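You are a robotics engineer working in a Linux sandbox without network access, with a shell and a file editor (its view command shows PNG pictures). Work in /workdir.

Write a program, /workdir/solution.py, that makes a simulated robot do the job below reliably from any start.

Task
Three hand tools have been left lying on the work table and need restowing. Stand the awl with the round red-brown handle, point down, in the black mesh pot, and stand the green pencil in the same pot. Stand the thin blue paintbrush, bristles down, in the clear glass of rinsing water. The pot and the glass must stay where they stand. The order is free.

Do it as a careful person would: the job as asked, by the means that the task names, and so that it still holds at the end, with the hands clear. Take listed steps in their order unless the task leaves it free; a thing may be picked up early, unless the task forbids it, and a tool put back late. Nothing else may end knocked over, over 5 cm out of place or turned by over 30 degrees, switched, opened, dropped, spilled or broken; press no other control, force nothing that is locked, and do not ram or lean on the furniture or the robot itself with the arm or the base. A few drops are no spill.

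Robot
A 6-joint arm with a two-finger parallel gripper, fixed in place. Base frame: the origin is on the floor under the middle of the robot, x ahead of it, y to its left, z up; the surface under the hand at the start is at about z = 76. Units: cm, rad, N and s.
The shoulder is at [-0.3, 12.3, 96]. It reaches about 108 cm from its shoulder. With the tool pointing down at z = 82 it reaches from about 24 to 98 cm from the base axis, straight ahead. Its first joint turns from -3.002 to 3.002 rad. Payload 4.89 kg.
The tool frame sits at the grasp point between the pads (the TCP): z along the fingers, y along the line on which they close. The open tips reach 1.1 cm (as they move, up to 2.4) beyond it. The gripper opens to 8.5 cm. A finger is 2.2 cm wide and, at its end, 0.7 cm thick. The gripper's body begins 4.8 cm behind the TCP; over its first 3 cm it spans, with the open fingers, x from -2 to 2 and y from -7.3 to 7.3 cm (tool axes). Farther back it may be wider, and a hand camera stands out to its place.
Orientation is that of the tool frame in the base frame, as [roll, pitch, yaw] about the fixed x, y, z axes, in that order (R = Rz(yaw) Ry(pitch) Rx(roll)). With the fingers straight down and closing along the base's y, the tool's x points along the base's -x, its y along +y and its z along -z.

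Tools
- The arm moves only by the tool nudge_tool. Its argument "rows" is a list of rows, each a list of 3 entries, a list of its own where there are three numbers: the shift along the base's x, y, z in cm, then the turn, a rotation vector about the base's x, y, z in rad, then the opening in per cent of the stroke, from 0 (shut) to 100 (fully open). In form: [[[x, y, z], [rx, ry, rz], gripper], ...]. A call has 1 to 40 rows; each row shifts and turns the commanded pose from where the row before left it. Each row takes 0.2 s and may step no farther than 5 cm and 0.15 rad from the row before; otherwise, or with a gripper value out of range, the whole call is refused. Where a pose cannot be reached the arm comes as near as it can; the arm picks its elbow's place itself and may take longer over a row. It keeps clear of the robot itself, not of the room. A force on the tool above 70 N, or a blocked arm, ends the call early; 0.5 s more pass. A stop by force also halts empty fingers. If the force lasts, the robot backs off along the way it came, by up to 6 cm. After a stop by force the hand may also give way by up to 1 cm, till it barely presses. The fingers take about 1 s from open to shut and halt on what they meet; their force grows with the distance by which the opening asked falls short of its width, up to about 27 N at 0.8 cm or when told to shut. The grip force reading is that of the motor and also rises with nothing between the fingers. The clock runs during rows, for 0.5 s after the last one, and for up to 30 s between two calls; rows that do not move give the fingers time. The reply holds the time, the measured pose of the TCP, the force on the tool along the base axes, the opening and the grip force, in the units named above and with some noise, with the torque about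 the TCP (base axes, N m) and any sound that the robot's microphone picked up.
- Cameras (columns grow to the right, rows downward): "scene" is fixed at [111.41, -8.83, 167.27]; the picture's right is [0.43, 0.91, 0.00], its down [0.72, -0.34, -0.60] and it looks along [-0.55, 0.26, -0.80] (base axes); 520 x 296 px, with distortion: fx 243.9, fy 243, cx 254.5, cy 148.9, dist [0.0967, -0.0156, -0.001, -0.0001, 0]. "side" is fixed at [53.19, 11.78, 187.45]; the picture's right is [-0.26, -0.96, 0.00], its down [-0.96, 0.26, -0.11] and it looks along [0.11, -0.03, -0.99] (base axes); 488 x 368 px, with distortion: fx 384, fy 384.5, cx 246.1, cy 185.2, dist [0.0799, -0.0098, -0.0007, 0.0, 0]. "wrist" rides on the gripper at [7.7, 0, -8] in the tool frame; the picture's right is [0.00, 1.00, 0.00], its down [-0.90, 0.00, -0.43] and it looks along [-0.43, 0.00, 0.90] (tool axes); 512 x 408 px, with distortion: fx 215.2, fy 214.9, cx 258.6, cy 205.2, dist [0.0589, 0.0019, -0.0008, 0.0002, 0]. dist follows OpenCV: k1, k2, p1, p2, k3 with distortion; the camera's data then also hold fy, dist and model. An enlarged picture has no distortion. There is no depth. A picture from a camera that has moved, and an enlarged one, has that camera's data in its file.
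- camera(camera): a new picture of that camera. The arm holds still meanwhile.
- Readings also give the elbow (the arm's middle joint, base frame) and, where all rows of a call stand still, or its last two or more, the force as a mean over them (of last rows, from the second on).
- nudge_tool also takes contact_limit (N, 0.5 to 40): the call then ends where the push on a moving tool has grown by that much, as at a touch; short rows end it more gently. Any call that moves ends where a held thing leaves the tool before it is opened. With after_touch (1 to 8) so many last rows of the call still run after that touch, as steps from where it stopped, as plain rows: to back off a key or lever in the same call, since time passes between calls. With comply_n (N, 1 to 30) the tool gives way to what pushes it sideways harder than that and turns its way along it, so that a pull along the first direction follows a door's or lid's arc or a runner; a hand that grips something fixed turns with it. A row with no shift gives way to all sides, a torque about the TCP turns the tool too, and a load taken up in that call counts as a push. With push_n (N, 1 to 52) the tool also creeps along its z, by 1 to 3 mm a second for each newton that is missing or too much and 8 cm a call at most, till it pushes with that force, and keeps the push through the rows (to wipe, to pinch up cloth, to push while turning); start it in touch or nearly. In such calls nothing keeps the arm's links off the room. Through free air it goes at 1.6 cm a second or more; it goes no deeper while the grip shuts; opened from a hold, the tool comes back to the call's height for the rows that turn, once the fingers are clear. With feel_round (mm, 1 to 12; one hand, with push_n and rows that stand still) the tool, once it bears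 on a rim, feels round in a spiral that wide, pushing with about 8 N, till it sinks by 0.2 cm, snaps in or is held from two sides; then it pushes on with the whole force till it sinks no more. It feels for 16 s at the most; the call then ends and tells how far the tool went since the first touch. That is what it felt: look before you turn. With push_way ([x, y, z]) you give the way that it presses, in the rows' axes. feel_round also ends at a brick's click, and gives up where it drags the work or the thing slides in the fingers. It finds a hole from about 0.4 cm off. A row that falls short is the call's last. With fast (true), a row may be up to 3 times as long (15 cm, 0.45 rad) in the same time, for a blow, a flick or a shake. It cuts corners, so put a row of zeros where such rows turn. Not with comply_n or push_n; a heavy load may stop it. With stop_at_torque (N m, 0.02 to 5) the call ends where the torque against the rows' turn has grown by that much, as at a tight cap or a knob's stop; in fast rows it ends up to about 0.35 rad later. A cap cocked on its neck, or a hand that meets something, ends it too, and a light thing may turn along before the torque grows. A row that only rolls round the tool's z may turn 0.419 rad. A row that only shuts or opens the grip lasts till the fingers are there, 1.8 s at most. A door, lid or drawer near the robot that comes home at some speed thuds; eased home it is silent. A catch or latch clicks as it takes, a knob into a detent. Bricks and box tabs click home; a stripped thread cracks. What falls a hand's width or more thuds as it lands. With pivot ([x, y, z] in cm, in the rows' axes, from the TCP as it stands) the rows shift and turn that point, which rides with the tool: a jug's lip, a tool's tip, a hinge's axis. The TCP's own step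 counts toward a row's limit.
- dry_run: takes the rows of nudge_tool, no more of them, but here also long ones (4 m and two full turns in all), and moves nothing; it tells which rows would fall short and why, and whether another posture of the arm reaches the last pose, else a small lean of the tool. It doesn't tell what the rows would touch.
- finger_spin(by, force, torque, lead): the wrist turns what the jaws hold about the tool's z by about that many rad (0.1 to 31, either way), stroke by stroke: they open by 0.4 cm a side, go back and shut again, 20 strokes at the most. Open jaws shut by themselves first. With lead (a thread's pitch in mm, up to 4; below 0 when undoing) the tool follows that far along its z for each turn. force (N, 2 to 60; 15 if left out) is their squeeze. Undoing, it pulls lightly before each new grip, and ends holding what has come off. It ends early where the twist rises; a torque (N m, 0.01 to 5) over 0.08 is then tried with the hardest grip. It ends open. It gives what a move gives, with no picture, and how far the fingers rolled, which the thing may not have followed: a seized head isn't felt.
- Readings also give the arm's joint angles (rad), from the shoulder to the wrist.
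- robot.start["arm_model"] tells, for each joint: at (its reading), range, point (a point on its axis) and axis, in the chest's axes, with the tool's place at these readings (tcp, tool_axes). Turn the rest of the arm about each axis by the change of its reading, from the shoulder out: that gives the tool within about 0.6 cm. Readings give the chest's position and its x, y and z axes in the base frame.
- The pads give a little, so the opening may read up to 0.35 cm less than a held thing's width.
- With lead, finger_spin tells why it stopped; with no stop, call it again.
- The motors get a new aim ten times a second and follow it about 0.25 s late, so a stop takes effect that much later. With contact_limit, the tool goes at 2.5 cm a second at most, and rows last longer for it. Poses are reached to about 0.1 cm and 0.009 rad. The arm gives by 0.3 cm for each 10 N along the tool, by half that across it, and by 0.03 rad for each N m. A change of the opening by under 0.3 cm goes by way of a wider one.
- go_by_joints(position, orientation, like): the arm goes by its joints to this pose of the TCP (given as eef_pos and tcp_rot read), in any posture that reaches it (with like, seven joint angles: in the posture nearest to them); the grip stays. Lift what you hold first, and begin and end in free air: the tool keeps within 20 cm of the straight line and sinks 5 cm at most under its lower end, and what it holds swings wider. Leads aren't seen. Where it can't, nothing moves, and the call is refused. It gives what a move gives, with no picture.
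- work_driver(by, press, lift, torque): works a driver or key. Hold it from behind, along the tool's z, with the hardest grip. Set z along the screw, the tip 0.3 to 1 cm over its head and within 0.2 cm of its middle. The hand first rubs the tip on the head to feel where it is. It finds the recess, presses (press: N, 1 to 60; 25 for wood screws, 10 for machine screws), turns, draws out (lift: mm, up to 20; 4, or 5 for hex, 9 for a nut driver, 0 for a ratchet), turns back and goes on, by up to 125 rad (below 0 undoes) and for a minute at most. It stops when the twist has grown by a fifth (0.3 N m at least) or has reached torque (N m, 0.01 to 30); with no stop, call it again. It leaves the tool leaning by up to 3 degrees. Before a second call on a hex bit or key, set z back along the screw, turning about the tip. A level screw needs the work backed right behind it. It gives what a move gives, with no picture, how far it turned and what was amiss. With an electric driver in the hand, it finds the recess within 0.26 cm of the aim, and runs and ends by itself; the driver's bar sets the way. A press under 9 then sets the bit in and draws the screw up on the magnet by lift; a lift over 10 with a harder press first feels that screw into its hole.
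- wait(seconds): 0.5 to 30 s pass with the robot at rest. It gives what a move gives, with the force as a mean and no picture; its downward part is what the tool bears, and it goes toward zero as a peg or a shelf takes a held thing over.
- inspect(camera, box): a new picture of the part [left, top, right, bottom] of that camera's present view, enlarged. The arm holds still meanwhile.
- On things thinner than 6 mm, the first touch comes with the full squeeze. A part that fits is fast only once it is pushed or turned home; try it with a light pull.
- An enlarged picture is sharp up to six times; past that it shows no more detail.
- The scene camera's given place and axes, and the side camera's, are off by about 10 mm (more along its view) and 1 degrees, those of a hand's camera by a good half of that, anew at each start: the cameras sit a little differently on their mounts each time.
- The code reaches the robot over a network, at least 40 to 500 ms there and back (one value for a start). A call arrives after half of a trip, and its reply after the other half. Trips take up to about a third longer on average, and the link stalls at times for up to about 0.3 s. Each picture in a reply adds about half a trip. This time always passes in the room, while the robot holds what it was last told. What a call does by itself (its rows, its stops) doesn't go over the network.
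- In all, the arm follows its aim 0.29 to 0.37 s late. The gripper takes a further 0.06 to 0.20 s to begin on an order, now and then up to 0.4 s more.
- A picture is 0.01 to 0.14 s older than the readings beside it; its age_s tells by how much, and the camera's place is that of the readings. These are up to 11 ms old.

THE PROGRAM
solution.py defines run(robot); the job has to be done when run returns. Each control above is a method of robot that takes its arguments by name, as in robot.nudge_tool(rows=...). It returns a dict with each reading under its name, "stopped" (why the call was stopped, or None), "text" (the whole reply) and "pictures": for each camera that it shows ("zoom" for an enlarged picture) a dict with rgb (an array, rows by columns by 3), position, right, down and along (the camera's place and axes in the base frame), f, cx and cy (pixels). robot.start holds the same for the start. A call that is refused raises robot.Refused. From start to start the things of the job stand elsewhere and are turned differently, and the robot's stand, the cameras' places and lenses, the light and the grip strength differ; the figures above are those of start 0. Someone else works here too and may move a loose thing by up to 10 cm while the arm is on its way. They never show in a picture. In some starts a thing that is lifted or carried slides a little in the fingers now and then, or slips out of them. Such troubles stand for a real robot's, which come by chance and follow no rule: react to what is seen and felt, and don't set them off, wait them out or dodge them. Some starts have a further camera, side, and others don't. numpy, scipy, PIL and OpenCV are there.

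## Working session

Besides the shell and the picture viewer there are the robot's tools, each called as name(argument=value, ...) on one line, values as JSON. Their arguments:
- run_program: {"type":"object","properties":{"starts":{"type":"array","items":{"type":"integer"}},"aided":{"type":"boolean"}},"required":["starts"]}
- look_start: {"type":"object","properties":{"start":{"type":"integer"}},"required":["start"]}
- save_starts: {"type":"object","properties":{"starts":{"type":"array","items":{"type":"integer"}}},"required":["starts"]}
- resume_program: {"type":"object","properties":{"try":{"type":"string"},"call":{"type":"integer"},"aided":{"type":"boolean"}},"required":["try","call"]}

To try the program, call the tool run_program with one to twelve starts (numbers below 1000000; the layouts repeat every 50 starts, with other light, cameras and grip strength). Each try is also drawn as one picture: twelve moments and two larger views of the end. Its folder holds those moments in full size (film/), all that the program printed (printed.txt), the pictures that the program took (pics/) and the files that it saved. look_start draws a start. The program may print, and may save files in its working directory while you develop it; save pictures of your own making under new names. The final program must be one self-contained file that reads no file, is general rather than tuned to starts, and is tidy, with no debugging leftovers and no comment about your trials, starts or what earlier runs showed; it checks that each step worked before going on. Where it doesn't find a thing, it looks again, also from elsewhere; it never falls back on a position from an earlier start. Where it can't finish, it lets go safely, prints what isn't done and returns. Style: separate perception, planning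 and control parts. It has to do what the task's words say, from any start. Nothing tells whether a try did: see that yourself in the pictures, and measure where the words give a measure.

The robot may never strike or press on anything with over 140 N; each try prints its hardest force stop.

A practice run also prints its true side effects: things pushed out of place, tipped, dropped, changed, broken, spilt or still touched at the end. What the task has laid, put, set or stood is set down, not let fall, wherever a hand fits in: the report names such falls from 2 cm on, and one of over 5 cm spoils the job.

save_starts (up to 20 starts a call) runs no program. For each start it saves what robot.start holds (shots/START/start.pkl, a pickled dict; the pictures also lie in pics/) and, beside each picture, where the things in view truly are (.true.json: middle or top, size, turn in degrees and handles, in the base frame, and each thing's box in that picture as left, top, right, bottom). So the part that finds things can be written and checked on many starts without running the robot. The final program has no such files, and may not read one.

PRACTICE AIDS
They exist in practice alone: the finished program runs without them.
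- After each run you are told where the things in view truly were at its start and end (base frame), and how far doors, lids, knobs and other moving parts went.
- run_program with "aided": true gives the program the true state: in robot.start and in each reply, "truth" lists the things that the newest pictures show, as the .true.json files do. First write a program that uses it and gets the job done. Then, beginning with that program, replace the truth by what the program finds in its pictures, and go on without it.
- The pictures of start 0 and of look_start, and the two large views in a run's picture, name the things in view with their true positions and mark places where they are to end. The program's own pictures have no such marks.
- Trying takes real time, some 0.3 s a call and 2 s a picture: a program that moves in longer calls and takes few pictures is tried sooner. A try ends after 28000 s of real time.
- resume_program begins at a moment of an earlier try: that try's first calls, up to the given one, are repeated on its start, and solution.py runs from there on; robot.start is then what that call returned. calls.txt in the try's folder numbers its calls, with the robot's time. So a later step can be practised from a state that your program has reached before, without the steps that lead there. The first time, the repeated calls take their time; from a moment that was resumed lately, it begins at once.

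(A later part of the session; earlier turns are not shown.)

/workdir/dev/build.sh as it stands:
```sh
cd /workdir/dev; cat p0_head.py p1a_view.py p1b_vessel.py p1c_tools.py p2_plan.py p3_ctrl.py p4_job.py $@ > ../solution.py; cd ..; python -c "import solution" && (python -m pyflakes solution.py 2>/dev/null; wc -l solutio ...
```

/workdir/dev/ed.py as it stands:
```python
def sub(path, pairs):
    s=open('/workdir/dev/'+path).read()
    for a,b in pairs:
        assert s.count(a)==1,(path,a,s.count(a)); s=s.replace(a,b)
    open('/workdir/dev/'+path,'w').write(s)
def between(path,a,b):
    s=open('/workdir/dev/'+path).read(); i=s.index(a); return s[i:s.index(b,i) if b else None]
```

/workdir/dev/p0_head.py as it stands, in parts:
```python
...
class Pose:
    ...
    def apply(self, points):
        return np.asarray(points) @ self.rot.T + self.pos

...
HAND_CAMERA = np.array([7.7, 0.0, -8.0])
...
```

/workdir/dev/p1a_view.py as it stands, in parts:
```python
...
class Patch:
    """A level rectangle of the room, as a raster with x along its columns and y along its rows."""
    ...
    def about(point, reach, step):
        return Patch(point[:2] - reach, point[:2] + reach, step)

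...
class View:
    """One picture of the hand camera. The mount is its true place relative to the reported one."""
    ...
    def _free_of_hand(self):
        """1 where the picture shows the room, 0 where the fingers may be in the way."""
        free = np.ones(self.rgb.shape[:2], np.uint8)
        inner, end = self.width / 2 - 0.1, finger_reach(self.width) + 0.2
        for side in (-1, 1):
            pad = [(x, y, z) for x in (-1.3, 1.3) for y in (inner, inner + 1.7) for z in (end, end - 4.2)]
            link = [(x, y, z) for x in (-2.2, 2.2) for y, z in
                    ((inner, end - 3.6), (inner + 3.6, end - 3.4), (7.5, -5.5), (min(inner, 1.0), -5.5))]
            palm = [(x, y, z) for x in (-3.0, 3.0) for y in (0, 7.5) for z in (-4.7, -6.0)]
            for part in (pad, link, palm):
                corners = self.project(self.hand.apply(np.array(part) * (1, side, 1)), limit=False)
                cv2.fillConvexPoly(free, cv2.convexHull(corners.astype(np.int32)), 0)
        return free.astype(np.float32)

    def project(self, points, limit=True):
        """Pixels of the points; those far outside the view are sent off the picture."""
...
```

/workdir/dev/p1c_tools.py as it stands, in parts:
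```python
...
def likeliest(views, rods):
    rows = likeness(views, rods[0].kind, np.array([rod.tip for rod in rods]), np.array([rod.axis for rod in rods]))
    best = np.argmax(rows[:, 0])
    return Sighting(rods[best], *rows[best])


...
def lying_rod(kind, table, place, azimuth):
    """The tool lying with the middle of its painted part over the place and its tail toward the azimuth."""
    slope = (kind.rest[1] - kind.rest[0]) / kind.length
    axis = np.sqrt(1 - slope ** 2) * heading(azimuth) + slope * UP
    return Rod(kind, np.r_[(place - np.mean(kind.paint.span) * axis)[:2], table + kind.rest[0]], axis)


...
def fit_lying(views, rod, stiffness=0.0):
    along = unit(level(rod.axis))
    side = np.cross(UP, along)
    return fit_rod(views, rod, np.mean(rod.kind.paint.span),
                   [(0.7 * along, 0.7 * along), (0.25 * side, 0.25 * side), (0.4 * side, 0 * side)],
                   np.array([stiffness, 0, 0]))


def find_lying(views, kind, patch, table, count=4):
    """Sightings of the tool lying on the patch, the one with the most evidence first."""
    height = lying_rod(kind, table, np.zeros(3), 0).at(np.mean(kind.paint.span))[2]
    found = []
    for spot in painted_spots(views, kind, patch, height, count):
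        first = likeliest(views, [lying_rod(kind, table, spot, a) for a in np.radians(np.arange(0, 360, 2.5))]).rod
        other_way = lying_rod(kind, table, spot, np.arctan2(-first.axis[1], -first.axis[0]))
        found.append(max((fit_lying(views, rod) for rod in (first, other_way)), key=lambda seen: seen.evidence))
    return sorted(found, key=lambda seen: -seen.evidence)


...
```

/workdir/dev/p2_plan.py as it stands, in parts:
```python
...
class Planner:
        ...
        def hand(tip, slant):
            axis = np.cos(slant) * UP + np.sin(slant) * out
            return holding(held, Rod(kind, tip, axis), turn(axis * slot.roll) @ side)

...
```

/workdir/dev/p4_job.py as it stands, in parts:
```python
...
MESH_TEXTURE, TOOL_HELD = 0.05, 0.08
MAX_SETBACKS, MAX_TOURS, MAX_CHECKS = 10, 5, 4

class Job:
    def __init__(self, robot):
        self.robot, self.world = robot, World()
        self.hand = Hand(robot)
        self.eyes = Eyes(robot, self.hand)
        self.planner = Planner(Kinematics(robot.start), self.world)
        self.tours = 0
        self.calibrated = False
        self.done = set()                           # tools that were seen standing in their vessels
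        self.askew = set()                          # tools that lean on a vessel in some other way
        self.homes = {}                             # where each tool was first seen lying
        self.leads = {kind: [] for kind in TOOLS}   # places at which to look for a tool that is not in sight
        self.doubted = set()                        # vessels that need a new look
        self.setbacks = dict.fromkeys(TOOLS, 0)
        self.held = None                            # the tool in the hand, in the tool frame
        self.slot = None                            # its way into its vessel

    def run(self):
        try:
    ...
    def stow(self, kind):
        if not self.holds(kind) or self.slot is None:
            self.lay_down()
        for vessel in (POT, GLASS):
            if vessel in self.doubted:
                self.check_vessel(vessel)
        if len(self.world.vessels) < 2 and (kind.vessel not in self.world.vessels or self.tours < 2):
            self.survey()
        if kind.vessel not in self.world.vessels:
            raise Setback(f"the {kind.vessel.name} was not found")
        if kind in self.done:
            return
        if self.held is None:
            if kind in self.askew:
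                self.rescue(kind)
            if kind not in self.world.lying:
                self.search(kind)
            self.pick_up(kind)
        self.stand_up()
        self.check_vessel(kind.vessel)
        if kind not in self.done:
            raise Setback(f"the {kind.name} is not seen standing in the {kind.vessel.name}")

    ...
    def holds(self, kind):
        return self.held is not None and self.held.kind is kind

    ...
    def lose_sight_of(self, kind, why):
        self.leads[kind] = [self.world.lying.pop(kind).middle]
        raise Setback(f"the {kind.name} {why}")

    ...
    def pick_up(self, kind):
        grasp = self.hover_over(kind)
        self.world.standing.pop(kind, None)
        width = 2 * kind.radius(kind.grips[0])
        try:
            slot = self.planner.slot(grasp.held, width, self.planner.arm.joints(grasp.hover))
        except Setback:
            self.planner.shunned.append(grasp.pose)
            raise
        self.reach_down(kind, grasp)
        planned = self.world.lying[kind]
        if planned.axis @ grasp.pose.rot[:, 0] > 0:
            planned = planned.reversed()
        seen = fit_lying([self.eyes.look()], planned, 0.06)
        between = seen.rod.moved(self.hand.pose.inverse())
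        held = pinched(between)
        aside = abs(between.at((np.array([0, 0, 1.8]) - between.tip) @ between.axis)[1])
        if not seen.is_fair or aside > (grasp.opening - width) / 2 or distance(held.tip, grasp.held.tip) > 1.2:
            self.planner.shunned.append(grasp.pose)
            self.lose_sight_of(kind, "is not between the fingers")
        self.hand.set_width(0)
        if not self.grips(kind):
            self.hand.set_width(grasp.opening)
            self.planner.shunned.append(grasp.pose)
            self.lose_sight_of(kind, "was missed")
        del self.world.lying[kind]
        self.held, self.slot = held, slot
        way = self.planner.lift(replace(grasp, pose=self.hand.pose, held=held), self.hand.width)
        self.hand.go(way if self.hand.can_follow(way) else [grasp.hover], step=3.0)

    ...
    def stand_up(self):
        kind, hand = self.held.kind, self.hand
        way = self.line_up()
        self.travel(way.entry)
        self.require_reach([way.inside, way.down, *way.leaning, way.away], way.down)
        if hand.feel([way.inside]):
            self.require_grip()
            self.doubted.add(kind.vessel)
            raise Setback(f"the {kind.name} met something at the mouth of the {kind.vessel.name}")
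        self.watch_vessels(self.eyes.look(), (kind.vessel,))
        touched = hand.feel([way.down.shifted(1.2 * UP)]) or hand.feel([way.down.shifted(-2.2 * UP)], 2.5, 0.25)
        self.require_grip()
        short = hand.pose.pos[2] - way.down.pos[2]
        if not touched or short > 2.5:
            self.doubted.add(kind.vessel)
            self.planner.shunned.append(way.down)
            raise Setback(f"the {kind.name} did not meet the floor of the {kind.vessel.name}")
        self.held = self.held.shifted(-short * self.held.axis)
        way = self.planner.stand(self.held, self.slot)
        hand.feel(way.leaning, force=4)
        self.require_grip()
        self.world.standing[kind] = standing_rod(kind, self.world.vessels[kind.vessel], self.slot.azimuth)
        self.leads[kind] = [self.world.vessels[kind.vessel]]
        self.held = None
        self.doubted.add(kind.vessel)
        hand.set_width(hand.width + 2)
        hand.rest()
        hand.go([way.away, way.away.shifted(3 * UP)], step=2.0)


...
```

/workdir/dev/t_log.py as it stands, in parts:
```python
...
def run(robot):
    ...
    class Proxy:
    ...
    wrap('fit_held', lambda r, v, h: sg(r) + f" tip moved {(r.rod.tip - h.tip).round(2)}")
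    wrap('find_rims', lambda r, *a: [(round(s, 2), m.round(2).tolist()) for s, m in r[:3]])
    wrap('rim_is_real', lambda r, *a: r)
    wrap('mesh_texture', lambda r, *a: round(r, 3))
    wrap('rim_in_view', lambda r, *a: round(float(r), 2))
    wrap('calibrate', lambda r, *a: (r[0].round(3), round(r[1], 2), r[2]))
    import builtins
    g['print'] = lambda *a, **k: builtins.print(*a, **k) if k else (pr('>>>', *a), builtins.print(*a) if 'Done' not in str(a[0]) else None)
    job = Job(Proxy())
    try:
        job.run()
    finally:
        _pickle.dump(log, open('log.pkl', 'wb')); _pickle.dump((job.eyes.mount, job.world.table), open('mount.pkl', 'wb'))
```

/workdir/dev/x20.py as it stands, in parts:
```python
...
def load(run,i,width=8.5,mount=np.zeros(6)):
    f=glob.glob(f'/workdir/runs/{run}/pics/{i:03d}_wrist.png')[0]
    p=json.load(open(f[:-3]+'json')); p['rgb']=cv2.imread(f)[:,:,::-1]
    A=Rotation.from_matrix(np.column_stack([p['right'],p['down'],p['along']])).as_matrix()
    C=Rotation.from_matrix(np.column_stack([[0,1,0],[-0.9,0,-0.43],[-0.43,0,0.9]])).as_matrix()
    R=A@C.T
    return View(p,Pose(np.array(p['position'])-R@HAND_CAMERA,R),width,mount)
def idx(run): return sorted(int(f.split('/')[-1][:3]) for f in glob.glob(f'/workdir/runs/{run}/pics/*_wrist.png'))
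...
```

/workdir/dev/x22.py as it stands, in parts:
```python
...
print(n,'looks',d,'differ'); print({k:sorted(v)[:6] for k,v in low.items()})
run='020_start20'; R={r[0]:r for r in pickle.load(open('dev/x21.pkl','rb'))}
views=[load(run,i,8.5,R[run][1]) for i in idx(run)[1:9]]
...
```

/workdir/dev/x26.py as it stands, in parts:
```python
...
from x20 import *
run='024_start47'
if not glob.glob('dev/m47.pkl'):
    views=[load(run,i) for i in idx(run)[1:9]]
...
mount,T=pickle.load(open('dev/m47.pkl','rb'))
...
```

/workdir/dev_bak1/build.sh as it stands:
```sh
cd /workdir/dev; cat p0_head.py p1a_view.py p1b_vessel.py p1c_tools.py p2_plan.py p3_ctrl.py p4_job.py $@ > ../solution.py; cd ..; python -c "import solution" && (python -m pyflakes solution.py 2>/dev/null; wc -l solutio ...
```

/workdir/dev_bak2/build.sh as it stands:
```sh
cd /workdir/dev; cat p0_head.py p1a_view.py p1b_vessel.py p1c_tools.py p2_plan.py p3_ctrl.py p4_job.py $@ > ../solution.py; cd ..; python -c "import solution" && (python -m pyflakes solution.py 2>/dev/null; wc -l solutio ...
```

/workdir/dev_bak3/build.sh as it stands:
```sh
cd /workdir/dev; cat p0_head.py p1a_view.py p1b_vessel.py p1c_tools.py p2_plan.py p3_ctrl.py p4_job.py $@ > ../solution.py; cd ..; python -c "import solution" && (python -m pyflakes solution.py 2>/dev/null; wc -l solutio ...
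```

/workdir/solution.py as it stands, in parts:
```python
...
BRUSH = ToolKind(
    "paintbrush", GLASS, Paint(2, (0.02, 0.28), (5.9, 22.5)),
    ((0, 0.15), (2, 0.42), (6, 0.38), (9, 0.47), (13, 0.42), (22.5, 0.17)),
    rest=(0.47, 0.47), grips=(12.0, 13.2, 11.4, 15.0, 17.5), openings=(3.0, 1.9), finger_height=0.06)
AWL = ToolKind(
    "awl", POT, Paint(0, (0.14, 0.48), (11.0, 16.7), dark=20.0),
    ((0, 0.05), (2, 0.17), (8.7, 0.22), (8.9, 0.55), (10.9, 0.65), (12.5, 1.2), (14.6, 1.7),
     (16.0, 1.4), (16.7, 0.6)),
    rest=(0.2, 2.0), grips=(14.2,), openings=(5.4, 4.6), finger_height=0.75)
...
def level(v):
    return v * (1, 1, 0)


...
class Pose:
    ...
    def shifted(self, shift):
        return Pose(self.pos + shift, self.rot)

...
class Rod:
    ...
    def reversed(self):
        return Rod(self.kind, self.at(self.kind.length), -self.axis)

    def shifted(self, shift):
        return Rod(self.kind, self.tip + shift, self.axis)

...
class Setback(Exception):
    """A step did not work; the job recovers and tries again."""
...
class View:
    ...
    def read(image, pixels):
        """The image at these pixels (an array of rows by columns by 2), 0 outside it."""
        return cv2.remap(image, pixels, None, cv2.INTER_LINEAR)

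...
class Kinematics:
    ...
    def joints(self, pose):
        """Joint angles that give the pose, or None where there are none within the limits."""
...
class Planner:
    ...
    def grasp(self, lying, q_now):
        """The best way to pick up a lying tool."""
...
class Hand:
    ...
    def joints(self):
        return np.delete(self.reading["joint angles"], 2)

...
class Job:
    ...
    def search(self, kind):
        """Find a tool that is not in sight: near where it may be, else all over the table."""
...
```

View /workdir/dev/m1.png

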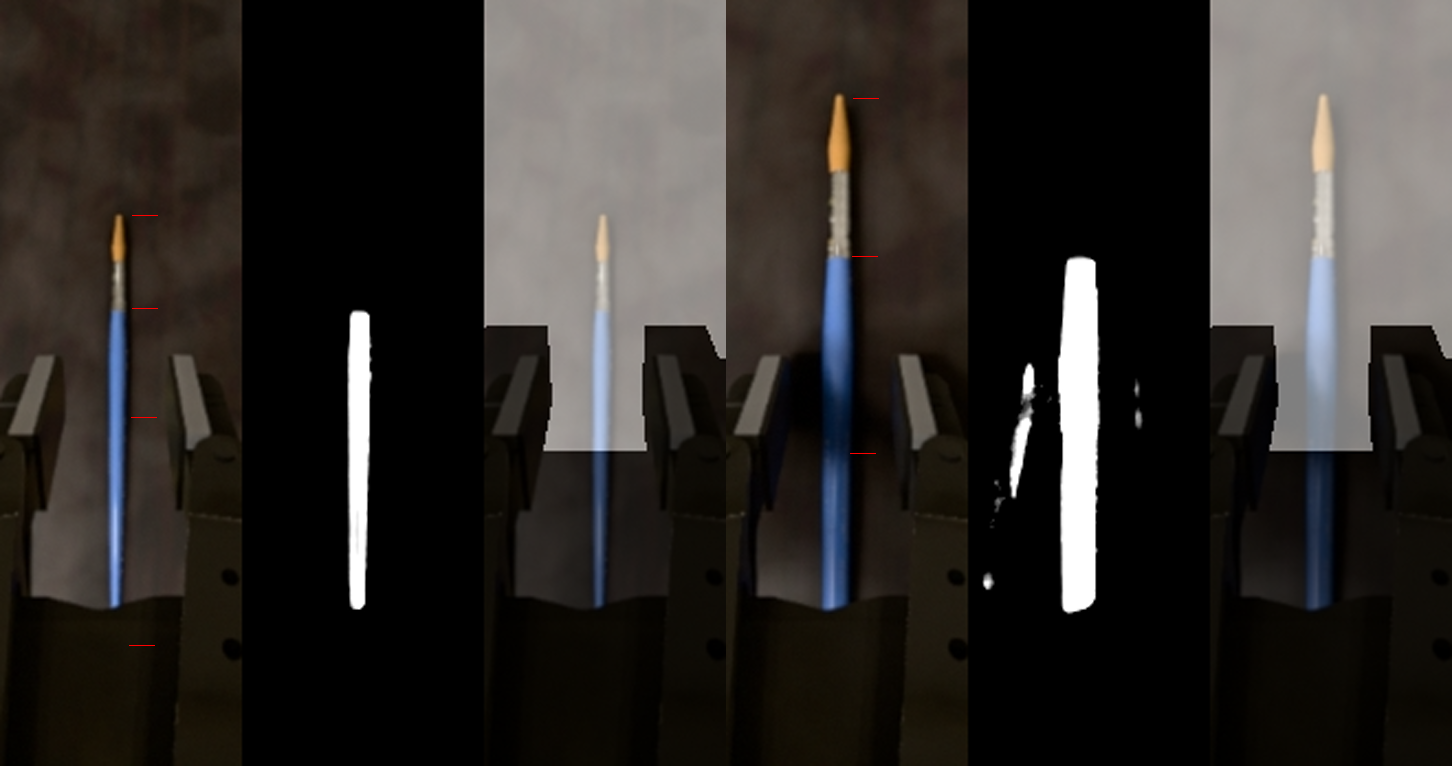

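```bash
cd /workdir; cat > dev/x27.py <<'E'
import sys,pickle,os
sys.path.insert(0,'/workdir/dev')
from x20 import *
M={r[0]:r[1] for r in pickle.load(open('dev/x21.pkl','rb'))}
M['024_start47']=pickle.load(open('dev/m47.pkl','rb'))[0]
C=np.column_stack([[0,1,0],[-0.9,0,-0.43],[-0.43,0,0.9]])
cam={r:HAND_CAMERA+C@m[:3] for r,m in M.items() if m is not None}
order=sorted(cam,key=lambda r:cam[r][2]); seen=set(); pick=[]
for r in order:
    k=tuple(cam[r].round(0)); 
    if r.split('_')[1] not in seen: pick.append(r); seen.add(r.split('_')[1])
pick=[pick[i] for i in np.linspace(0,len(pick)-1,12).astype(int)]
ims=[]
for r in pick:
    v=load(r,idx(r)[2],8.5,M[r]); im=np.ascontiguousarray((255*(v.rgb[:,:,::-1]/255)**0.5).astype(np.uint8))
    for (x,z),col in (((3.0,-4.7),(0,0,255)),((2.2,-5.8),(0,255,0)),((3.8,-7.2),(255,255,0))):
        p=v.project(v.hand.apply([(x,y,z) for y in np.linspace(-3,3,13)]),limit=False); cv2.polylines(im,[p.astype(np.int32)],False,col,1)
    im=im[200:,70:440].copy(); cv2.putText(im,f'{r} {cam[r].round(1)}',(5,14),0,0.45,(0,255,255),1); ims.append(im)
cv2.imwrite('dev/m1.png',np.vstack([np.hstack(ims[i:i+4]) for i in range(0,12,4)]))
E
OMP_NUM_THREADS=1 python dev/x27.py
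```

```text
(no output)
```

View /workdir/dev/m1.png

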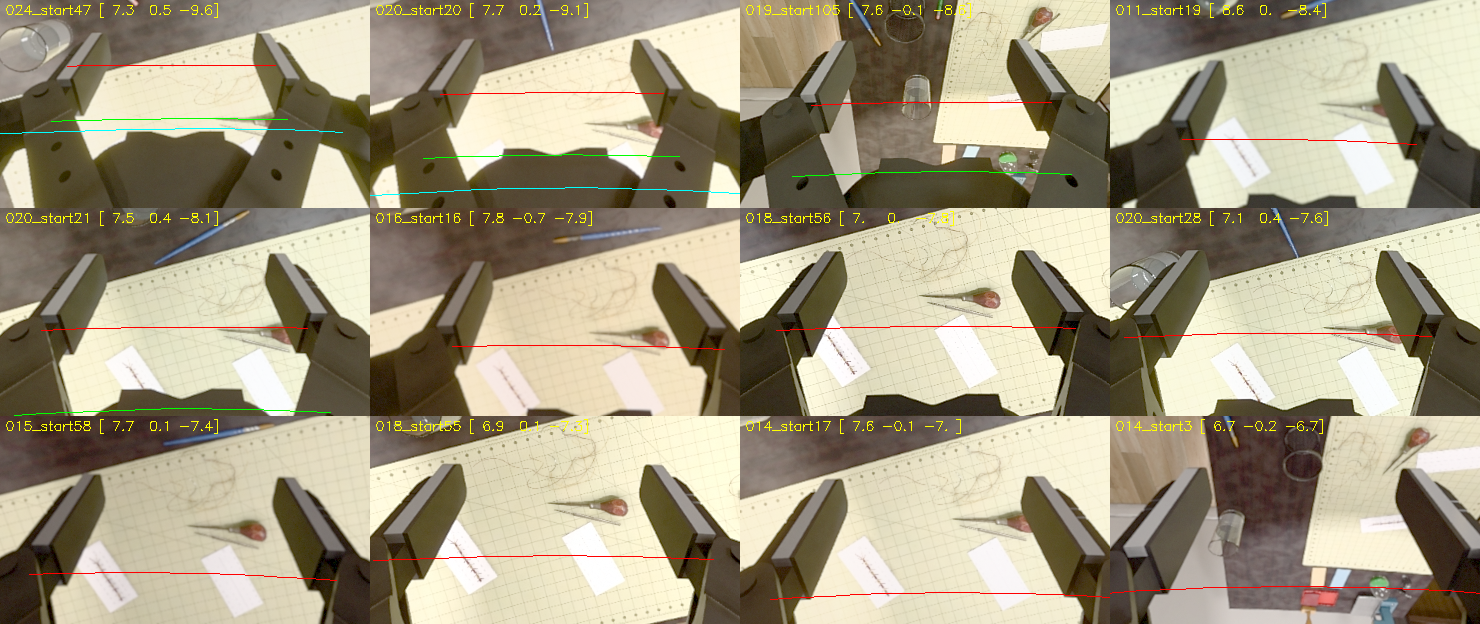

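```bash
cd /workdir; sh dev/build.sh >/dev/null; cp solution.py dev_bak3/solution_run024.py; cp solution.py dev/old_solution.py; cd dev; python - <<'E'
from ed import *
sub('p1a_view.py',[('palm = [(x, y, z) for x in (-3.0, 3.0) for y in (0, 7.5) for z in (-4.7, -6.0)]','palm = [(x, y, z) for x in (-1.8, 1.8) for y in (0, 7.5) for z in (-5.1, -6.0)]')])
sub('p1c_tools.py',[('''        first = likeliest(views, [lying_rod(kind, table, spot, a) for a in np.radians(np.arange(0, 360, 2.5))]).rod
        other_way = lying_rod(kind, table, spot, np.arctan2(-first.axis[1], -first.axis[0]))
        found.append(max((fit_lying(views, rod) for rod in (first, other_way)), key=lambda seen: seen.evidence))
''','''        line = likeliest(views, [lying_rod(kind, table, spot, a) for a in np.radians(np.arange(0, 360, 2.5))]).rod.axis
        shifts = np.outer(np.linspace(-0.4, 0.4, 17) * np.ptp(kind.paint.span), level(line))
        starts = [likeliest(views, [lying_rod(kind, table, spot + shift, np.arctan2(way[1], way[0]))
                                    for shift in shifts]).rod for way in (line, -line)]
        found.append(max((fit_lying(views, rod) for rod in starts), key=lambda seen: seen.evidence))
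''')])
E
cd ..; sh dev/build.sh; cat > dev/x28.py <<'E'
import sys,os,re,pickle,importlib,numpy as np
sys.path[:0]=['/workdir','/workdir/dev']
from scipy.spatial.transform import Rotation
mods={n:importlib.import_module(m) for n,m in (('old','old_solution'),('new','solution'))}
TN={'pencil':'pencil','paintbrush':'art brush','awl':'awl'}
res={}
for run in sorted(os.listdir('runs')):
    if run[:3] not in ('014','015','016','017','018','019') or not os.path.exists(f'runs/{run}/mount.pkl'): continue
    L=pickle.load(open(f'runs/{run}/log.pkl','rb')); mount,T=pickle.load(open(f'runs/{run}/mount.pkl','rb')); pics=[]
    for line in open(f'runs/{run}/trace.txt'):
        m=re.search(r'PICTURE (\d+) (.*)',line)
        if m: pics.append((int(m[1]),m[2]))
        m=re.search(r"find_lying \['(\w+) score \S+ mid \[([^\]]*)\]",line)
        if not(m and pics and 'survey' not in pics[-1][1]): continue
        hov='hover_over' in pics[-1][1]
        t=[t for t in L[pics[-1][0]][1].get('truth',[]) if t['name']==TN[m[1]]]
        if not t or t[0]['centre'][2]>77.6: continue
        c=np.array(t[0]['centre']); ax=np.array([np.cos(np.radians(t[0]['yaw']+180)),np.sin(np.radians(t[0]['yaw']+180)),0])
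        for n,S in mods.items():
            kind={k.name:k for k in S.TOOLS}[m[1]]
            def view(i):
                tag,r,st=L[i]
                return S.View(r['pictures']['wrist'],S.Pose(np.array(st['eef_pos'],float),Rotation.from_euler('xyz',st['tcp_rot']).as_matrix()),st['width'],mount)
            V=[view(i) for i,_ in pics[-1 if hov else -2:]]
            F=S.find_lying(V,kind,S.Patch.about(c,22 if hov else 28,.15),T,2 if hov else 4)
            if not F: continue
            s=F[0]; e=s.rod.middle-c
            rev=max(S.fit_lying(V,s.rod.reversed().shifted(d*s.rod.axis)).evidence for d in (-6,-3,0,3,6)) if kind is S.BRUSH else 0
            res.setdefault((m[1],hov,n),[]).append((e@ax,e@np.cross([0,0,1],ax),s.rod.axis@ax,s.score,s.evidence-rev,s.is_plain,run,pics[-1][0]))
for k in sorted(res):
    A=np.array([r[:6] for r in res[k]],float)
    print(k,len(A),'along mean %.2f max %.2f'%(A[:,0].mean(),abs(A[:,0]).max()),'side max %.2f'%abs(A[:,1]).max(),'reversed',int((A[:,2]<0).sum()),'score min %.2f'%A[:,3].min(),'margin min %.1f'%A[:,4].min(),'not plain',int((A[:,5]==0).sum()), [r[6:] for r in res[k] if abs(r[0])>0.7][:4])
E
OMP_NUM_THREADS=1 python dev/x26.py | head -6; OMP_NUM_THREADS=1 python dev/x28.py
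```

```text
1698 solution.py
survey ['paintbrush sc 0.53 col 1.00 ev 65.9 seen 118 mid [62.5  6.9 76.5] az 138', 'paintbrush sc 0.53 col 1.00 ev 65.9 seen 118 mid [62.5  6.9 76.5] az 138', 'paintbrush sc 0.53 col 1.00 ev 65.9 seen 118 mid [62.5  6.9 76.5] az 138', 'paintbrush sc 0.53 col 1.00 ev 65.9 seen 118 mid [62.5  6.9 76.5] az 138']
99 ['paintbrush sc 0.45 col 0.98 ev 10.8 seen 18 mid [62.7  6.6 76.5] az 138', 'paintbrush sc 0.45 col 0.97 ev 10.8 seen 18 mid [62.7  6.6 76.5] az 138']
 true station at pads 11.58
   -4.0:9.5 -3.5:9.7 -3.0:9.8 -2.5:10.1 -2.0:10.2 -1.5:10.3 -1.0:10.5 -0.5:10.7 0.0:10.7 0.5:10.1 1.0:9.5 1.5:8.8 2.0:8.1 2.5:7.7 3.0:7.4
106 ['paintbrush sc 0.42 col 0.97 ev 8.6 seen 15 mid [62.7  6.6 76.5] az 139', 'paintbrush sc 0.43 col 1.01 ev 8.6 seen 14 mid [62.5  6.7 76.5] az 139']
 true station at pads 9.96
('awl', False, 'new') 8 along mean 0.10 max 0.38 side max 0.16 reversed 0 score min 0.25 margin min 5.2 not plain 1 []
('awl', False, 'old') 8 along mean 0.10 max 0.38 side max 0.16 reversed 0 score min 0.25 margin min 5.2 not plain 1 []
('awl', True, 'new') 36 along mean 0.04 max 0.21 side max 0.16 reversed 0 score min 0.31 margin min 6.4 not plain 0 []
('awl', True, 'old') 36 along mean 0.04 max 0.21 side max 0.16 reversed 0 score min 0.31 margin min 6.4 not plain 0 []
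('paintbrush', False, 'new') 20 along mean -0.24 max 1.01 side max 0.13 reversed 0 score min 0.27 margin min 3.7 not plain 0 [('015_start52', 54)]
('paintbrush', False, 'old') 20 along mean -0.26 max 1.00 side max 0.14 reversed 0 score min 0.26 margin min 3.6 not plain 0 [('014_start16', 27), ('015_start52', 46), ('015_start52', 54)]
('paintbrush', True, 'new') 50 along mean -0.12 max 0.73 side max 0.22 reversed 0 score min 0.42 margin min 2.0 not plain 0 [('015_start52', 47)]
('paintbrush', True, 'old') 50 along mean -0.27 max 0.68 side max 0.21 reversed 0 score min 0.38 margin min 0.9 not plain 0 []
('pencil', False, 'new') 19 along mean -0.39 max 0.63 side max 0.10 reversed 12 score min 0.45 margin min 17.4 not plain 0 []
('pencil', False, 'old') 19 along mean -0.42 max 0.62 side max 0.09 reversed 14 score min 0.45 margin min 17.4 not plain 0 []
('pencil', True, 'new') 47 along mean -0.36 max 0.52 side max 0.21 reversed 40 score min 0.38 margin min 8.1 not plain 0 []
('pencil', True, 'old') 47 along mean -0.36 max 0.52 side max 0.21 reversed 37 score min 0.38 margin min 8.1 not plain 0 []
```

```bash
cd /workdir/dev; python - <<'E'
from ed import *
blk='''        try:
            slot = self.planner.slot(grasp.held, width, self.planner.arm.joints(grasp.hover))
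        except Setback:
            self.planner.shunned.append(grasp.pose)
            raise
'''
sub('p4_job.py',[
(blk,''),
('''            self.lose_sight_of(kind, "is not between the fingers")
''','''            self.lose_sight_of(kind, "is not between the fingers")
'''+blk.replace('grasp.held','held')),
('MAX_SETBACKS, MAX_TOURS, MAX_CHECKS = 10, 5, 4','MAX_SETBACKS, MAX_TOURS, MAX_CHECKS, MAX_TRIES = 12, 5, 4, 3'),
('''        self.slot = None                            # its way into its vessel
''','''        self.slot = None                            # its way into its vessel
        self.tries = 0                              # at standing it up with the present grip
'''),
('if not self.holds(kind) or self.slot is None:','if not self.holds(kind) or self.slot is None or self.tries >= MAX_TRIES:'),
('self.held, self.slot = held, slot\n','self.held, self.slot, self.tries = held, slot, 0\n'),
('''        kind, hand = self.held.kind, self.hand
''','''        kind, hand = self.held.kind, self.hand
        self.tries += 1
''')])
E
cd ..; sh dev/build.sh; diff dev_bak3/solution_run024.py solution.py; awk 'length>120' solution.py | wc -l
python - <<'E'
# dev-only tail: make the in-hand planning fail three times for the brush, to exercise the regrip
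s=open('/workdir/dev/t_log.py').read()
s=s.replace("    job = Job(Proxy())\n","""    job = Job(Proxy())
    _plan, left = job.plan_stand, {BRUSH: 3, AWL: 3}
    def plan():
        if left.get(job.held.kind):
            left[job.held.kind] -= 1
            raise Setback('TEST: no way in')
        return _plan()
    job.plan_stand = plan
""")
open('/workdir/dev/t_noway.py','w').write(s)
E
sh dev/build.sh t_noway.py
```

```text
1700 solution.py
272c272
<             palm = [(x, y, z) for x in (-3.0, 3.0) for y in (0, 7.5) for z in (-4.7, -6.0)]
---
>             palm = [(x, y, z) for x in (-1.8, 1.8) for y in (0, 7.5) for z in (-5.1, -6.0)]
642,644c642,646
<         first = likeliest(views, [lying_rod(kind, table, spot, a) for a in np.radians(np.arange(0, 360, 2.5))]).rod
<         other_way = lying_rod(kind, table, spot, np.arctan2(-first.axis[1], -first.axis[0]))
<         found.append(max((fit_lying(views, rod) for rod in (first, other_way)), key=lambda seen: seen.evidence))
---
>         line = likeliest(views, [lying_rod(kind, table, spot, a) for a in np.radians(np.arange(0, 360, 2.5))]).rod.axis
>         shifts = np.outer(np.linspace(-0.4, 0.4, 17) * np.ptp(kind.paint.span), level(line))
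>         starts = [likeliest(views, [lying_rod(kind, table, spot + shift, np.arctan2(way[1], way[0]))
>                                     for shift in shifts]).rod for way in (line, -line)]
>         found.append(max((fit_lying(views, rod) for rod in starts), key=lambda seen: seen.evidence))
1251c1253
< MAX_SETBACKS, MAX_TOURS, MAX_CHECKS = 10, 5, 4
---
> MAX_SETBACKS, MAX_TOURS, MAX_CHECKS, MAX_TRIES = 12, 5, 4, 3
1269a1272
>         self.tries = 0                              # at standing it up with the present grip
1310c1313
<         if not self.holds(kind) or self.slot is None:
---
>         if not self.holds(kind) or self.slot is None or self.tries >= MAX_TRIES:
1573,1577d1575
<         try:
<             slot = self.planner.slot(grasp.held, width, self.planner.arm.joints(grasp.hover))
<         except Setback:
<             self.planner.shunned.append(grasp.pose)
<             raise
1588a1587,1591
>         try:
>             slot = self.planner.slot(held, width, self.planner.arm.joints(grasp.hover))
>         except Setback:
>             self.planner.shunned.append(grasp.pose)
>             raise
1595c1598
<         self.held, self.slot = held, slot
---
>         self.held, self.slot, self.tries = held, slot, 0
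1666a1670
>         self.tries += 1
0
1757 solution.py
```

run_program(starts=[47,27,3], aided=true)

```text
start 47: the program ran to its end; ended at 458 s after 249 calls; force stops 0; side effects: none; picture: runs/026_start47/film.png
truly, at the start (base frame, cm): awl middle [90.9, 31.6, 77.1], turned -60.0 degrees; tool pot middle [54.8, 30.6, 80.9], turned -169.0 degrees; art brush middle [62.5, 6.8, 76.5], turned -42.0 degrees; rinsing glass middle [95.3, -14.0, 80.6], turned -142.0 degrees; pencil middle [78.8, -10.8, 76.4], turned -104.0 degrees
truly, at the end (base frame, cm): awl middle [54.8, 31.8, 83.4], turned -66.0 degrees; tool pot middle [54.8, 30.7, 80.9], turned -169.0 degrees; art brush middle [96.6, -10.5, 86.1], turned -112.0 degrees; rinsing glass middle [95.3, -14.0, 80.6], turned -142.0 degrees; pencil middle [53.3, 31.6, 83.6], turned -57.0 degrees; red thread tail middle [86.9, 20.3, 76.3]; red thread middle [86.2, 22.5, 76.3]
Setback: the pencil is not between the fingers
Setback: TEST: no way in
Setback: TEST: no way in
Setback: TEST: no way in
Setback: TEST: no way in
Setback: TEST: no way in
Setback: TEST: no way in

start 27: the program ran to its end; ended at 457 s after 229 calls; force stops 0; side effects: none; picture: runs/026_start27/film.png
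truly, at the start (base frame, cm): awl middle [83.8, 31.6, 77.1], turned -60.0 degrees; tool pot middle [32.7, 22.6, 80.9], turned -52.0 degrees; art brush middle [64.0, 20.0, 76.5], turned 129.0 degrees; rinsing glass middle [59.8, -6.0, 80.6], turned 21.0 degrees; pencil middle [58.7, 11.6, 76.4], turned 141.0 degrees
truly, at the end (base frame, cm): awl middle [32.9, 23.6, 83.4], turned -108.0 degrees; tool pot middle [32.6, 22.6, 80.9], turned -52.0 degrees; art brush middle [62.3, -3.2, 86.1], turned -132.0 degrees; rinsing glass middle [59.8, -6.0, 80.6], turned 21.0 degrees; pencil middle [31.4, 24.5, 83.8], turned -102.0 degrees
Setback: TEST: no way in
Setback: TEST: no way in
Setback: TEST: no way in
Setback: TEST: no way in
Setback: TEST: no way in
Setback: TEST: no way in

start 3: the program ran to its end; ended at 420 s after 228 calls; force stops 0; side effects: none; picture: runs/026_start3/film.png
truly, at the start (base frame, cm): awl middle [87.3, 21.0, 77.1], turned -60.0 degrees; tool pot middle [68.9, 4.7, 80.9], turned 150.0 degrees; art brush middle [50.6, -2.8, 76.5], turned -31.0 degrees; rinsing glass middle [78.3, -30.7, 80.6], turned 50.0 degrees; pencil middle [54.0, 13.5, 76.4], turned -65.0 degrees
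truly, at the end (base frame, cm): awl middle [68.7, 5.8, 83.4], turned -102.0 degrees; tool pot middle [68.9, 4.7, 80.9], turned 150.0 degrees; art brush middle [80.2, -27.4, 86.1], turned -121.0 degrees; rinsing glass middle [78.3, -30.7, 80.6], turned 50.0 degrees; pencil middle [70.2, 5.8, 83.6], turned -115.0 degrees
Setback: TEST: no way in
Setback: TEST: no way in
Setback: TEST: no way in
Setback: TEST: no way in
Setback: TEST: no way in
Setback: TEST: no way in
```

```bash
cd /workdir; for s in 47 27 3; do echo == $s; grep -h "fit_held\|calibrate" runs/026_start$s/trace.txt | cut -c1-175; grep -A1 "PICTURE.*watch\|PICTURE.*stand_up stand_up" runs/026_start$s/trace.txt | grep "TRUTH held" | cut -c1-120; done; sh dev/build.sh; grep -c "truth\|pickle\|open(\|TEST" solution.py; cp -r dev dev_bak4
```

```text
== 47
[  33.3]     calibrate (array([ 4.790e-01,  1.071e+00, -1.369e+00,  4.000e-03,  0.000e+00,
[ 145.6]     fit_held pencil score 0.43/0.92 mid [51.5 36.6 96.5] axis [-0.38  0.65  0.66] tip moved [-0.13  0.17 -0.25] cpu 0.05
[ 271.9]     fit_held paintbrush score 0.26/0.76 mid [96.2 -4.3 98.2] axis [0.16 0.7  0.7 ] tip moved [ 0.5   0.5  -0.67] cpu 0.06
[ 385.5]     fit_held awl score 0.22/0.69 mid [52.6 36.4 97.3] axis [-0.31  0.57  0.76] tip moved [-0.71  0.42 -0.65] cpu 0.05
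[ 151.2]     TRUTH held pencil [54.3, 31.6, 92.7] believed [54.34 31.56 92.2 ]
[ 277.6]     TRUTH held art brush [95.7, -12.3, 94.7] believed [ 95.65 -12.45  94.42]
[ 390.6]     TRUTH held awl [55.7, 32.1, 91.9] believed [55.56 32.53 92.03]
== 27
[  32.6]     calibrate (array([ 0.237, -0.14 ,  0.128,  0.001,  0.001, -0.008]), np.float64(76.37), np.int64(2110)) cpu 11.19
[ 124.1]     fit_held pencil score 0.41/0.96 mid [36.3 28.8 96.8] axis [0.2  0.74 0.64] tip moved [-0.11 -0.12 -0.08] cpu 0.04
[ 247.6]     fit_held paintbrush score 0.34/0.80 mid [66.3  0.7 97.9] axis [0.54 0.51 0.67] tip moved [-0.04  0.46 -0.34] cpu 0.06
[ 374.1]     fit_held awl score 0.26/0.74 mid [37.3 27.6 97.5] axis [0.19 0.68 0.7 ] tip moved [-0.25 -0.26  0.31] cpu 0.06
[ 130.1]     TRUTH held pencil [32.9, 23.8, 92.9] believed [32.9  23.67 92.46]
[ 253.5]     TRUTH held art brush [60.9, -4.8, 94.7] believed [60.8  -4.89 94.52]
[ 380.0]     TRUTH held awl [34.7, 23.7, 92.4] believed [34.68 23.43 92.09]
== 3
[  30.2]     calibrate (array([-2.010e-01,  2.920e-01,  1.617e+00,  4.000e-03,  1.000e-03,
[ 106.3]     fit_held pencil score 0.43/0.93 mid [70.5 11.2 96.7] axis [0.2  0.74 0.65] tip moved [-0.13 -0.18 -0.18] cpu 0.04
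[ 235.6]     fit_held paintbrush score 0.44/0.98 mid [ 83.  -22.7  97.9] axis [0.38 0.64 0.67] tip moved [-0.01  0.35 -0.34] cpu 0.06
[ 350.8]     fit_held awl score 0.23/0.69 mid [69.  10.8 97.1] axis [0.16 0.65 0.74] tip moved [ 0.19  0.29 -0.31] cpu 0.05
[ 112.2]     TRUTH held pencil [69.2, 6.0, 92.9] believed [69.13  5.93 92.17]
[ 241.7]     TRUTH held art brush [79.1, -29.4, 94.7] believed [ 79.15 -29.4   94.19]
[ 356.6]     TRUTH held awl [67.7, 6.1, 91.9] believed [67.58  6.34 91.82]
1700 solution.py
0
```

run_program(starts=[247,203,209,216,220,225,231,234,238,242], aided=false)

```text
start 247: the program ran to its end; ended at 399 s after 205 calls; force stops 0; side effects: none; picture: runs/027_start247/film.png
truly, at the start (base frame, cm): awl middle [90.9, 31.6, 77.1], turned -60.0 degrees; tool pot middle [54.8, 30.6, 80.9], turned -169.0 degrees; art brush middle [62.5, 6.8, 76.5], turned -42.0 degrees; rinsing glass middle [95.3, -14.0, 80.6], turned -142.0 degrees; pencil middle [78.8, -10.8, 76.4], turned -104.0 degrees
truly, at the end (base frame, cm): awl middle [53.8, 31.1, 83.4], turned -5.0 degrees; tool pot middle [54.8, 30.6, 80.9], turned -169.0 degrees; art brush middle [96.4, -10.4, 86.1], turned -108.0 degrees; rinsing glass middle [95.3, -14.0, 80.6], turned -142.0 degrees; pencil middle [53.3, 29.8, 83.5], turned 6.0 degrees; red thread tail middle [86.9, 20.3, 76.3]; red thread middle [86.2, 22.5, 76.3]
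Setback: the pencil is no longer held
The pencil has left the fingers
Setback: the pencil is no longer held
The pencil has left the fingers
Done: the pencil in the mesh pot
Done: the paintbrush in the glass
Done: the awl in the mesh pot

start 203: the program ran to its end; ended at 619 s after 331 calls; force stops 0; side effects: none; picture: runs/027_start203/film.png
truly, at the start (base frame, cm): awl middle [87.3, 21.0, 77.1], turned -60.0 degrees; tool pot middle [68.9, 4.8, 80.9], turned 150.0 degrees; art brush middle [50.6, -2.8, 76.5], turned -31.0 degrees; rinsing glass middle [78.4, -30.7, 80.6], turned 50.0 degrees; pencil middle [53.9, 13.5, 76.4], turned -65.0 degrees; yellow thread middle [79.2, 15.2, 76.3]; red thread middle [82.6, 11.9, 76.3]; yellow thread tail middle [82.3, 14.9, 76.2]; red thread tail middle [83.4, 9.7, 76.3]
truly, at the end (base frame, cm): awl middle [69.3, 5.7, 83.4], turned -102.0 degrees; tool pot middle [68.9, 4.8, 80.9], turned 150.0 degrees; art brush middle [80.1, -27.4, 86.1], turned -121.0 degrees; rinsing glass middle [78.4, -30.7, 80.6], turned 50.0 degrees; pencil middle [69.5, 3.2, 83.5], turned 135.0 degrees
Setback: the pencil is no longer held
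The pencil has left the fingers
Setback: a move did not arrive (stopped in row 11: the held thing left the tool; the commanded pose is now the measured one)
The pencil has left the fingers
Setback: a move did not arrive (stopped in row 5: the held thing left the tool; the commanded pose is now the measured one)
The pencil has left the fingers
Setback: a move did not arrive (stopped in row 5: the held thing left the tool; the commanded pose is now the measured one)
The pencil has left the fingers
Setback: a move did not arrive (stopped in row 12: the held thing left the tool; the commanded pose is now the measured one)
The pencil has left the fingers
Done: the pencil in the mesh pot
Done: the paintbrush in the glass
Done: the awl in the mesh pot

start 209: the program ran to its end; ended at 314 s after 191 calls; force stops 0; side effects: none; picture: runs/027_start209/film.png
truly, at the start (base frame, cm): awl middle [90.9, 24.5, 77.1], turned -60.0 degrees; tool pot middle [50.5, 23.3, 80.9], turned 56.0 degrees; art brush middle [69.2, 7.2, 76.5], turned -26.0 degrees; rinsing glass middle [76.9, -11.5, 80.6], turned 155.0 degrees; pencil middle [46.4, 13.2, 76.4], turned -58.0 degrees
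truly, at the end (base frame, cm): awl middle [50.2, 24.2, 83.4], turned -71.0 degrees; tool pot middle [50.5, 23.3, 80.9], turned 56.0 degrees; art brush middle [77.7, -7.8, 86.1], turned -102.0 degrees; rinsing glass middle [76.9, -11.5, 80.6], turned 155.0 degrees; pencil middle [51.4, 25.0, 83.7], turned 98.0 degrees; red thread tail middle [86.9, 13.2, 76.3]; red thread middle [86.2, 15.4, 76.3]; yellow thread middle [82.8, 18.7, 76.3]
Setback: the pencil is not between the fingers
Done: the pencil in the mesh pot
Done: the paintbrush in the glass
Done: the awl in the mesh pot

start 216: the program ran to its end; ended at 304 s after 172 calls; force stops 0; side effects: none; picture: runs/027_start216/film.png
truly, at the start (base frame, cm): awl middle [90.9, 31.6, 77.1], turned -60.0 degrees; tool pot middle [36.9, 34.7, 80.9], turned -57.0 degrees; art brush middle [74.2, 16.6, 76.5], turned -53.0 degrees; rinsing glass middle [85.6, -20.5, 80.6], turned 79.0 degrees; pencil middle [57.1, 21.7, 76.4], turned 116.0 degrees
truly, at the end (base frame, cm): awl middle [37.8, 35.5, 83.4], turned -103.0 degrees; tool pot middle [36.9, 34.7, 80.9], turned -57.0 degrees; art brush middle [86.4, -16.8, 86.1], turned -105.0 degrees; rinsing glass middle [85.6, -20.5, 80.6], turned 79.0 degrees; pencil middle [36.5, 36.4, 83.6], turned 85.0 degrees
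Done: the pencil in the mesh pot
Done: the paintbrush in the glass
Done: the awl in the mesh pot

start 220: the program ran to its end; ended at 360 s after 190 calls; force stops 0; side effects: none; picture: runs/027_start220/film.png
truly, at the start (base frame, cm): awl middle [90.9, 31.6, 77.1], turned -60.0 degrees; tool pot middle [43.5, 16.8, 80.9], turned -146.0 degrees; art brush middle [76.1, 2.4, 76.5], turned -135.0 degrees; rinsing glass middle [89.2, -25.3, 80.6], turned -90.0 degrees; pencil middle [61.2, 2.2, 76.4], turned 139.0 degrees; blank board middle [49.1, 59.0, 76.1], turned 47.0 degrees; red thread end middle [71.8, 56.0, 76.3]; blank board middle [42.4, 66.5, 76.1], turned 42.0 degrees
truly, at the end (base frame, cm): awl middle [44.1, 17.3, 83.4], turned -119.0 degrees; tool pot middle [43.5, 16.6, 80.9], turned -146.0 degrees; art brush middle [92.2, -22.9, 86.0], turned -139.0 degrees; rinsing glass middle [89.2, -25.3, 80.6], turned -90.0 degrees; pencil middle [43.1, 18.3, 83.6], turned -108.0 degrees
Setback: the paintbrush is not between the fingers
Done: the pencil in the mesh pot
Done: the paintbrush in the glass
Done: the awl in the mesh pot

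start 225: the program ran to its end; ended at 336 s after 171 calls; force stops 0; side effects: none; picture: runs/027_start225/film.png
truly, at the start (base frame, cm): awl middle [87.3, 28.1, 77.1], turned -60.0 degrees; tool pot middle [44.7, 28.5, 80.9], turned 174.0 degrees; art brush middle [66.6, 5.5, 76.5], turned -120.0 degrees; rinsing glass middle [74.3, -12.6, 80.6], turned -11.0 degrees; pencil middle [47.4, 6.3, 76.4], turned 97.0 degrees; yellow thread middle [79.2, 22.2, 76.3]; red thread tail middle [83.4, 16.8, 76.3]; red thread middle [82.6, 19.0, 76.3]; yellow thread tail middle [82.3, 22.0, 76.2]
truly, at the end (base frame, cm): awl middle [43.8, 29.3, 83.4], turned -82.0 degrees; tool pot middle [44.7, 28.4, 80.9], turned 174.0 degrees; art brush middle [74.3, -8.9, 86.1], turned -91.0 degrees; rinsing glass middle [74.3, -12.6, 80.6], turned -11.0 degrees; pencil middle [45.1, 30.0, 83.5], turned -93.0 degrees; red thread tail middle [83.4, 16.8, 76.3]; red thread middle [82.6, 19.0, 76.3]; yellow thread middle [79.2, 22.2, 76.3]
Done: the pencil in the mesh pot
Done: the paintbrush in the glass
Done: the awl in the mesh pot

start 231: the program ran to its end; ended at 485 s after 213 calls; force stops 0; side effects: none; picture: runs/027_start231/film.png
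truly, at the start (base frame, cm): awl middle [87.3, 28.0, 77.1], turned -60.0 degrees; tool pot middle [31.5, 35.4, 80.9], turned 146.0 degrees; art brush middle [72.3, -0.1, 76.5], turned 11.0 degrees; rinsing glass middle [87.1, -26.6, 80.6], turned -163.0 degrees; pencil middle [51.4, 3.7, 76.4], turned -19.0 degrees
truly, at the end (base frame, cm): awl middle [31.4, 36.4, 83.4], turned -69.0 degrees; tool pot middle [31.5, 35.4, 80.9], turned 146.0 degrees; art brush middle [89.0, -23.4, 86.1], turned -121.0 degrees; rinsing glass middle [87.1, -26.6, 80.6], turned -163.0 degrees; pencil middle [29.5, 36.3, 83.8], turned 115.0 degrees
Setback: the paintbrush is not between the fingers
Setback: a move did not arrive (stopped in row 5: the held thing left the tool; the commanded pose is now the measured one)
The paintbrush has left the fingers
Done: the pencil in the mesh pot
Done: the paintbrush in the glass
Done: the awl in the mesh pot

start 234: the program ran to its end; ended at 336 s after 182 calls; force stops 0; side effects: none; picture: runs/027_start234/film.png
truly, at the start (base frame, cm): awl middle [90.9, 24.5, 77.1], turned -60.0 degrees; tool pot middle [36.0, 32.2, 80.9], turned -16.0 degrees; art brush middle [81.3, 4.3, 76.5], turned 132.0 degrees; rinsing glass middle [79.8, -15.7, 80.6], turned 118.0 degrees; pencil middle [66.0, -14.1, 76.4], turned 135.0 degrees
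truly, at the end (base frame, cm): awl middle [36.0, 33.3, 83.4], turned -63.0 degrees; tool pot middle [36.0, 32.2, 80.9], turned -16.0 degrees; art brush middle [79.7, -12.0, 86.1], turned -89.0 degrees; rinsing glass middle [79.8, -15.7, 80.6], turned 118.0 degrees; pencil middle [34.6, 33.2, 83.6], turned 127.0 degrees; red thread tail middle [86.9, 13.3, 76.3]
Done: the pencil in the mesh pot
Done: the paintbrush in the glass
Done: the awl in the mesh pot

start 238: the program ran to its end; ended at 286 s after 171 calls; force stops 0; side effects: none; picture: runs/027_start238/film.png
truly, at the start (base frame, cm): awl middle [87.3, 28.0, 77.1], turned -60.0 degrees; tool pot middle [51.2, 8.5, 80.9], turned -10.0 degrees; art brush middle [63.7, 3.6, 76.5], turned -127.0 degrees; rinsing glass middle [84.7, -4.5, 80.6], turned 130.0 degrees; pencil middle [70.1, -14.9, 76.4], turned -54.0 degrees; blank board middle [45.6, 55.5, 76.1], turned 47.0 degrees
truly, at the end (base frame, cm): awl middle [51.1, 9.6, 83.4], turned -120.0 degrees; tool pot middle [51.1, 8.4, 80.9], turned -10.0 degrees; art brush middle [86.7, -1.4, 86.1], turned -122.0 degrees; rinsing glass middle [84.7, -4.5, 80.6], turned 130.0 degrees; pencil middle [52.6, 9.3, 83.7], turned 51.0 degrees; red thread tail middle [83.4, 16.8, 76.3]; red thread middle [82.6, 18.9, 76.3]; yellow thread middle [79.2, 22.2, 76.3]; stitched sample middle [110.2, 11.5, 76.5], turned -118.0 degrees; craft mat middle [97.1, 26.1, 76.1], turned -45.0 degrees; steel pick middle [89.8, 29.8, 76.4], turned -73.0 degrees
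Done: the pencil in the mesh pot
Done: the paintbrush in the glass
Done: the awl in the mesh pot

start 242: the program ran to its end; ended at 297 s after 171 calls; force stops 0; side effects: none; picture: runs/027_start242/film.png
truly, at the start (base frame, cm): awl middle [94.4, 28.1, 77.1], turned -60.0 degrees; tool pot middle [60.1, 3.3, 80.9], turned 39.0 degrees; art brush middle [68.9, 17.8, 76.5], turned 137.0 degrees; rinsing glass middle [99.6, -16.8, 80.6], turned -99.0 degrees; pencil middle [72.6, -11.4, 76.4], turned 167.0 degrees
truly, at the end (base frame, cm): awl middle [61.2, 3.1, 83.4], turned -151.0 degrees; tool pot middle [60.1, 3.2, 80.9], turned 39.0 degrees; art brush middle [100.7, -13.2, 86.1], turned -109.0 degrees; rinsing glass middle [99.6, -16.8, 80.6], turned -99.0 degrees; pencil middle [60.3, 5.0, 83.5], turned -129.0 degrees; red thread tail middle [90.5, 16.8, 76.3]; red thread middle [89.7, 19.0, 76.3]; yellow thread middle [86.3, 22.2, 76.3]; stitched sample middle [117.2, 11.6, 76.5], turned -118.0 degrees
Done: the pencil in the mesh pot
Done: the paintbrush in the glass
Done: the awl in the mesh pot
```

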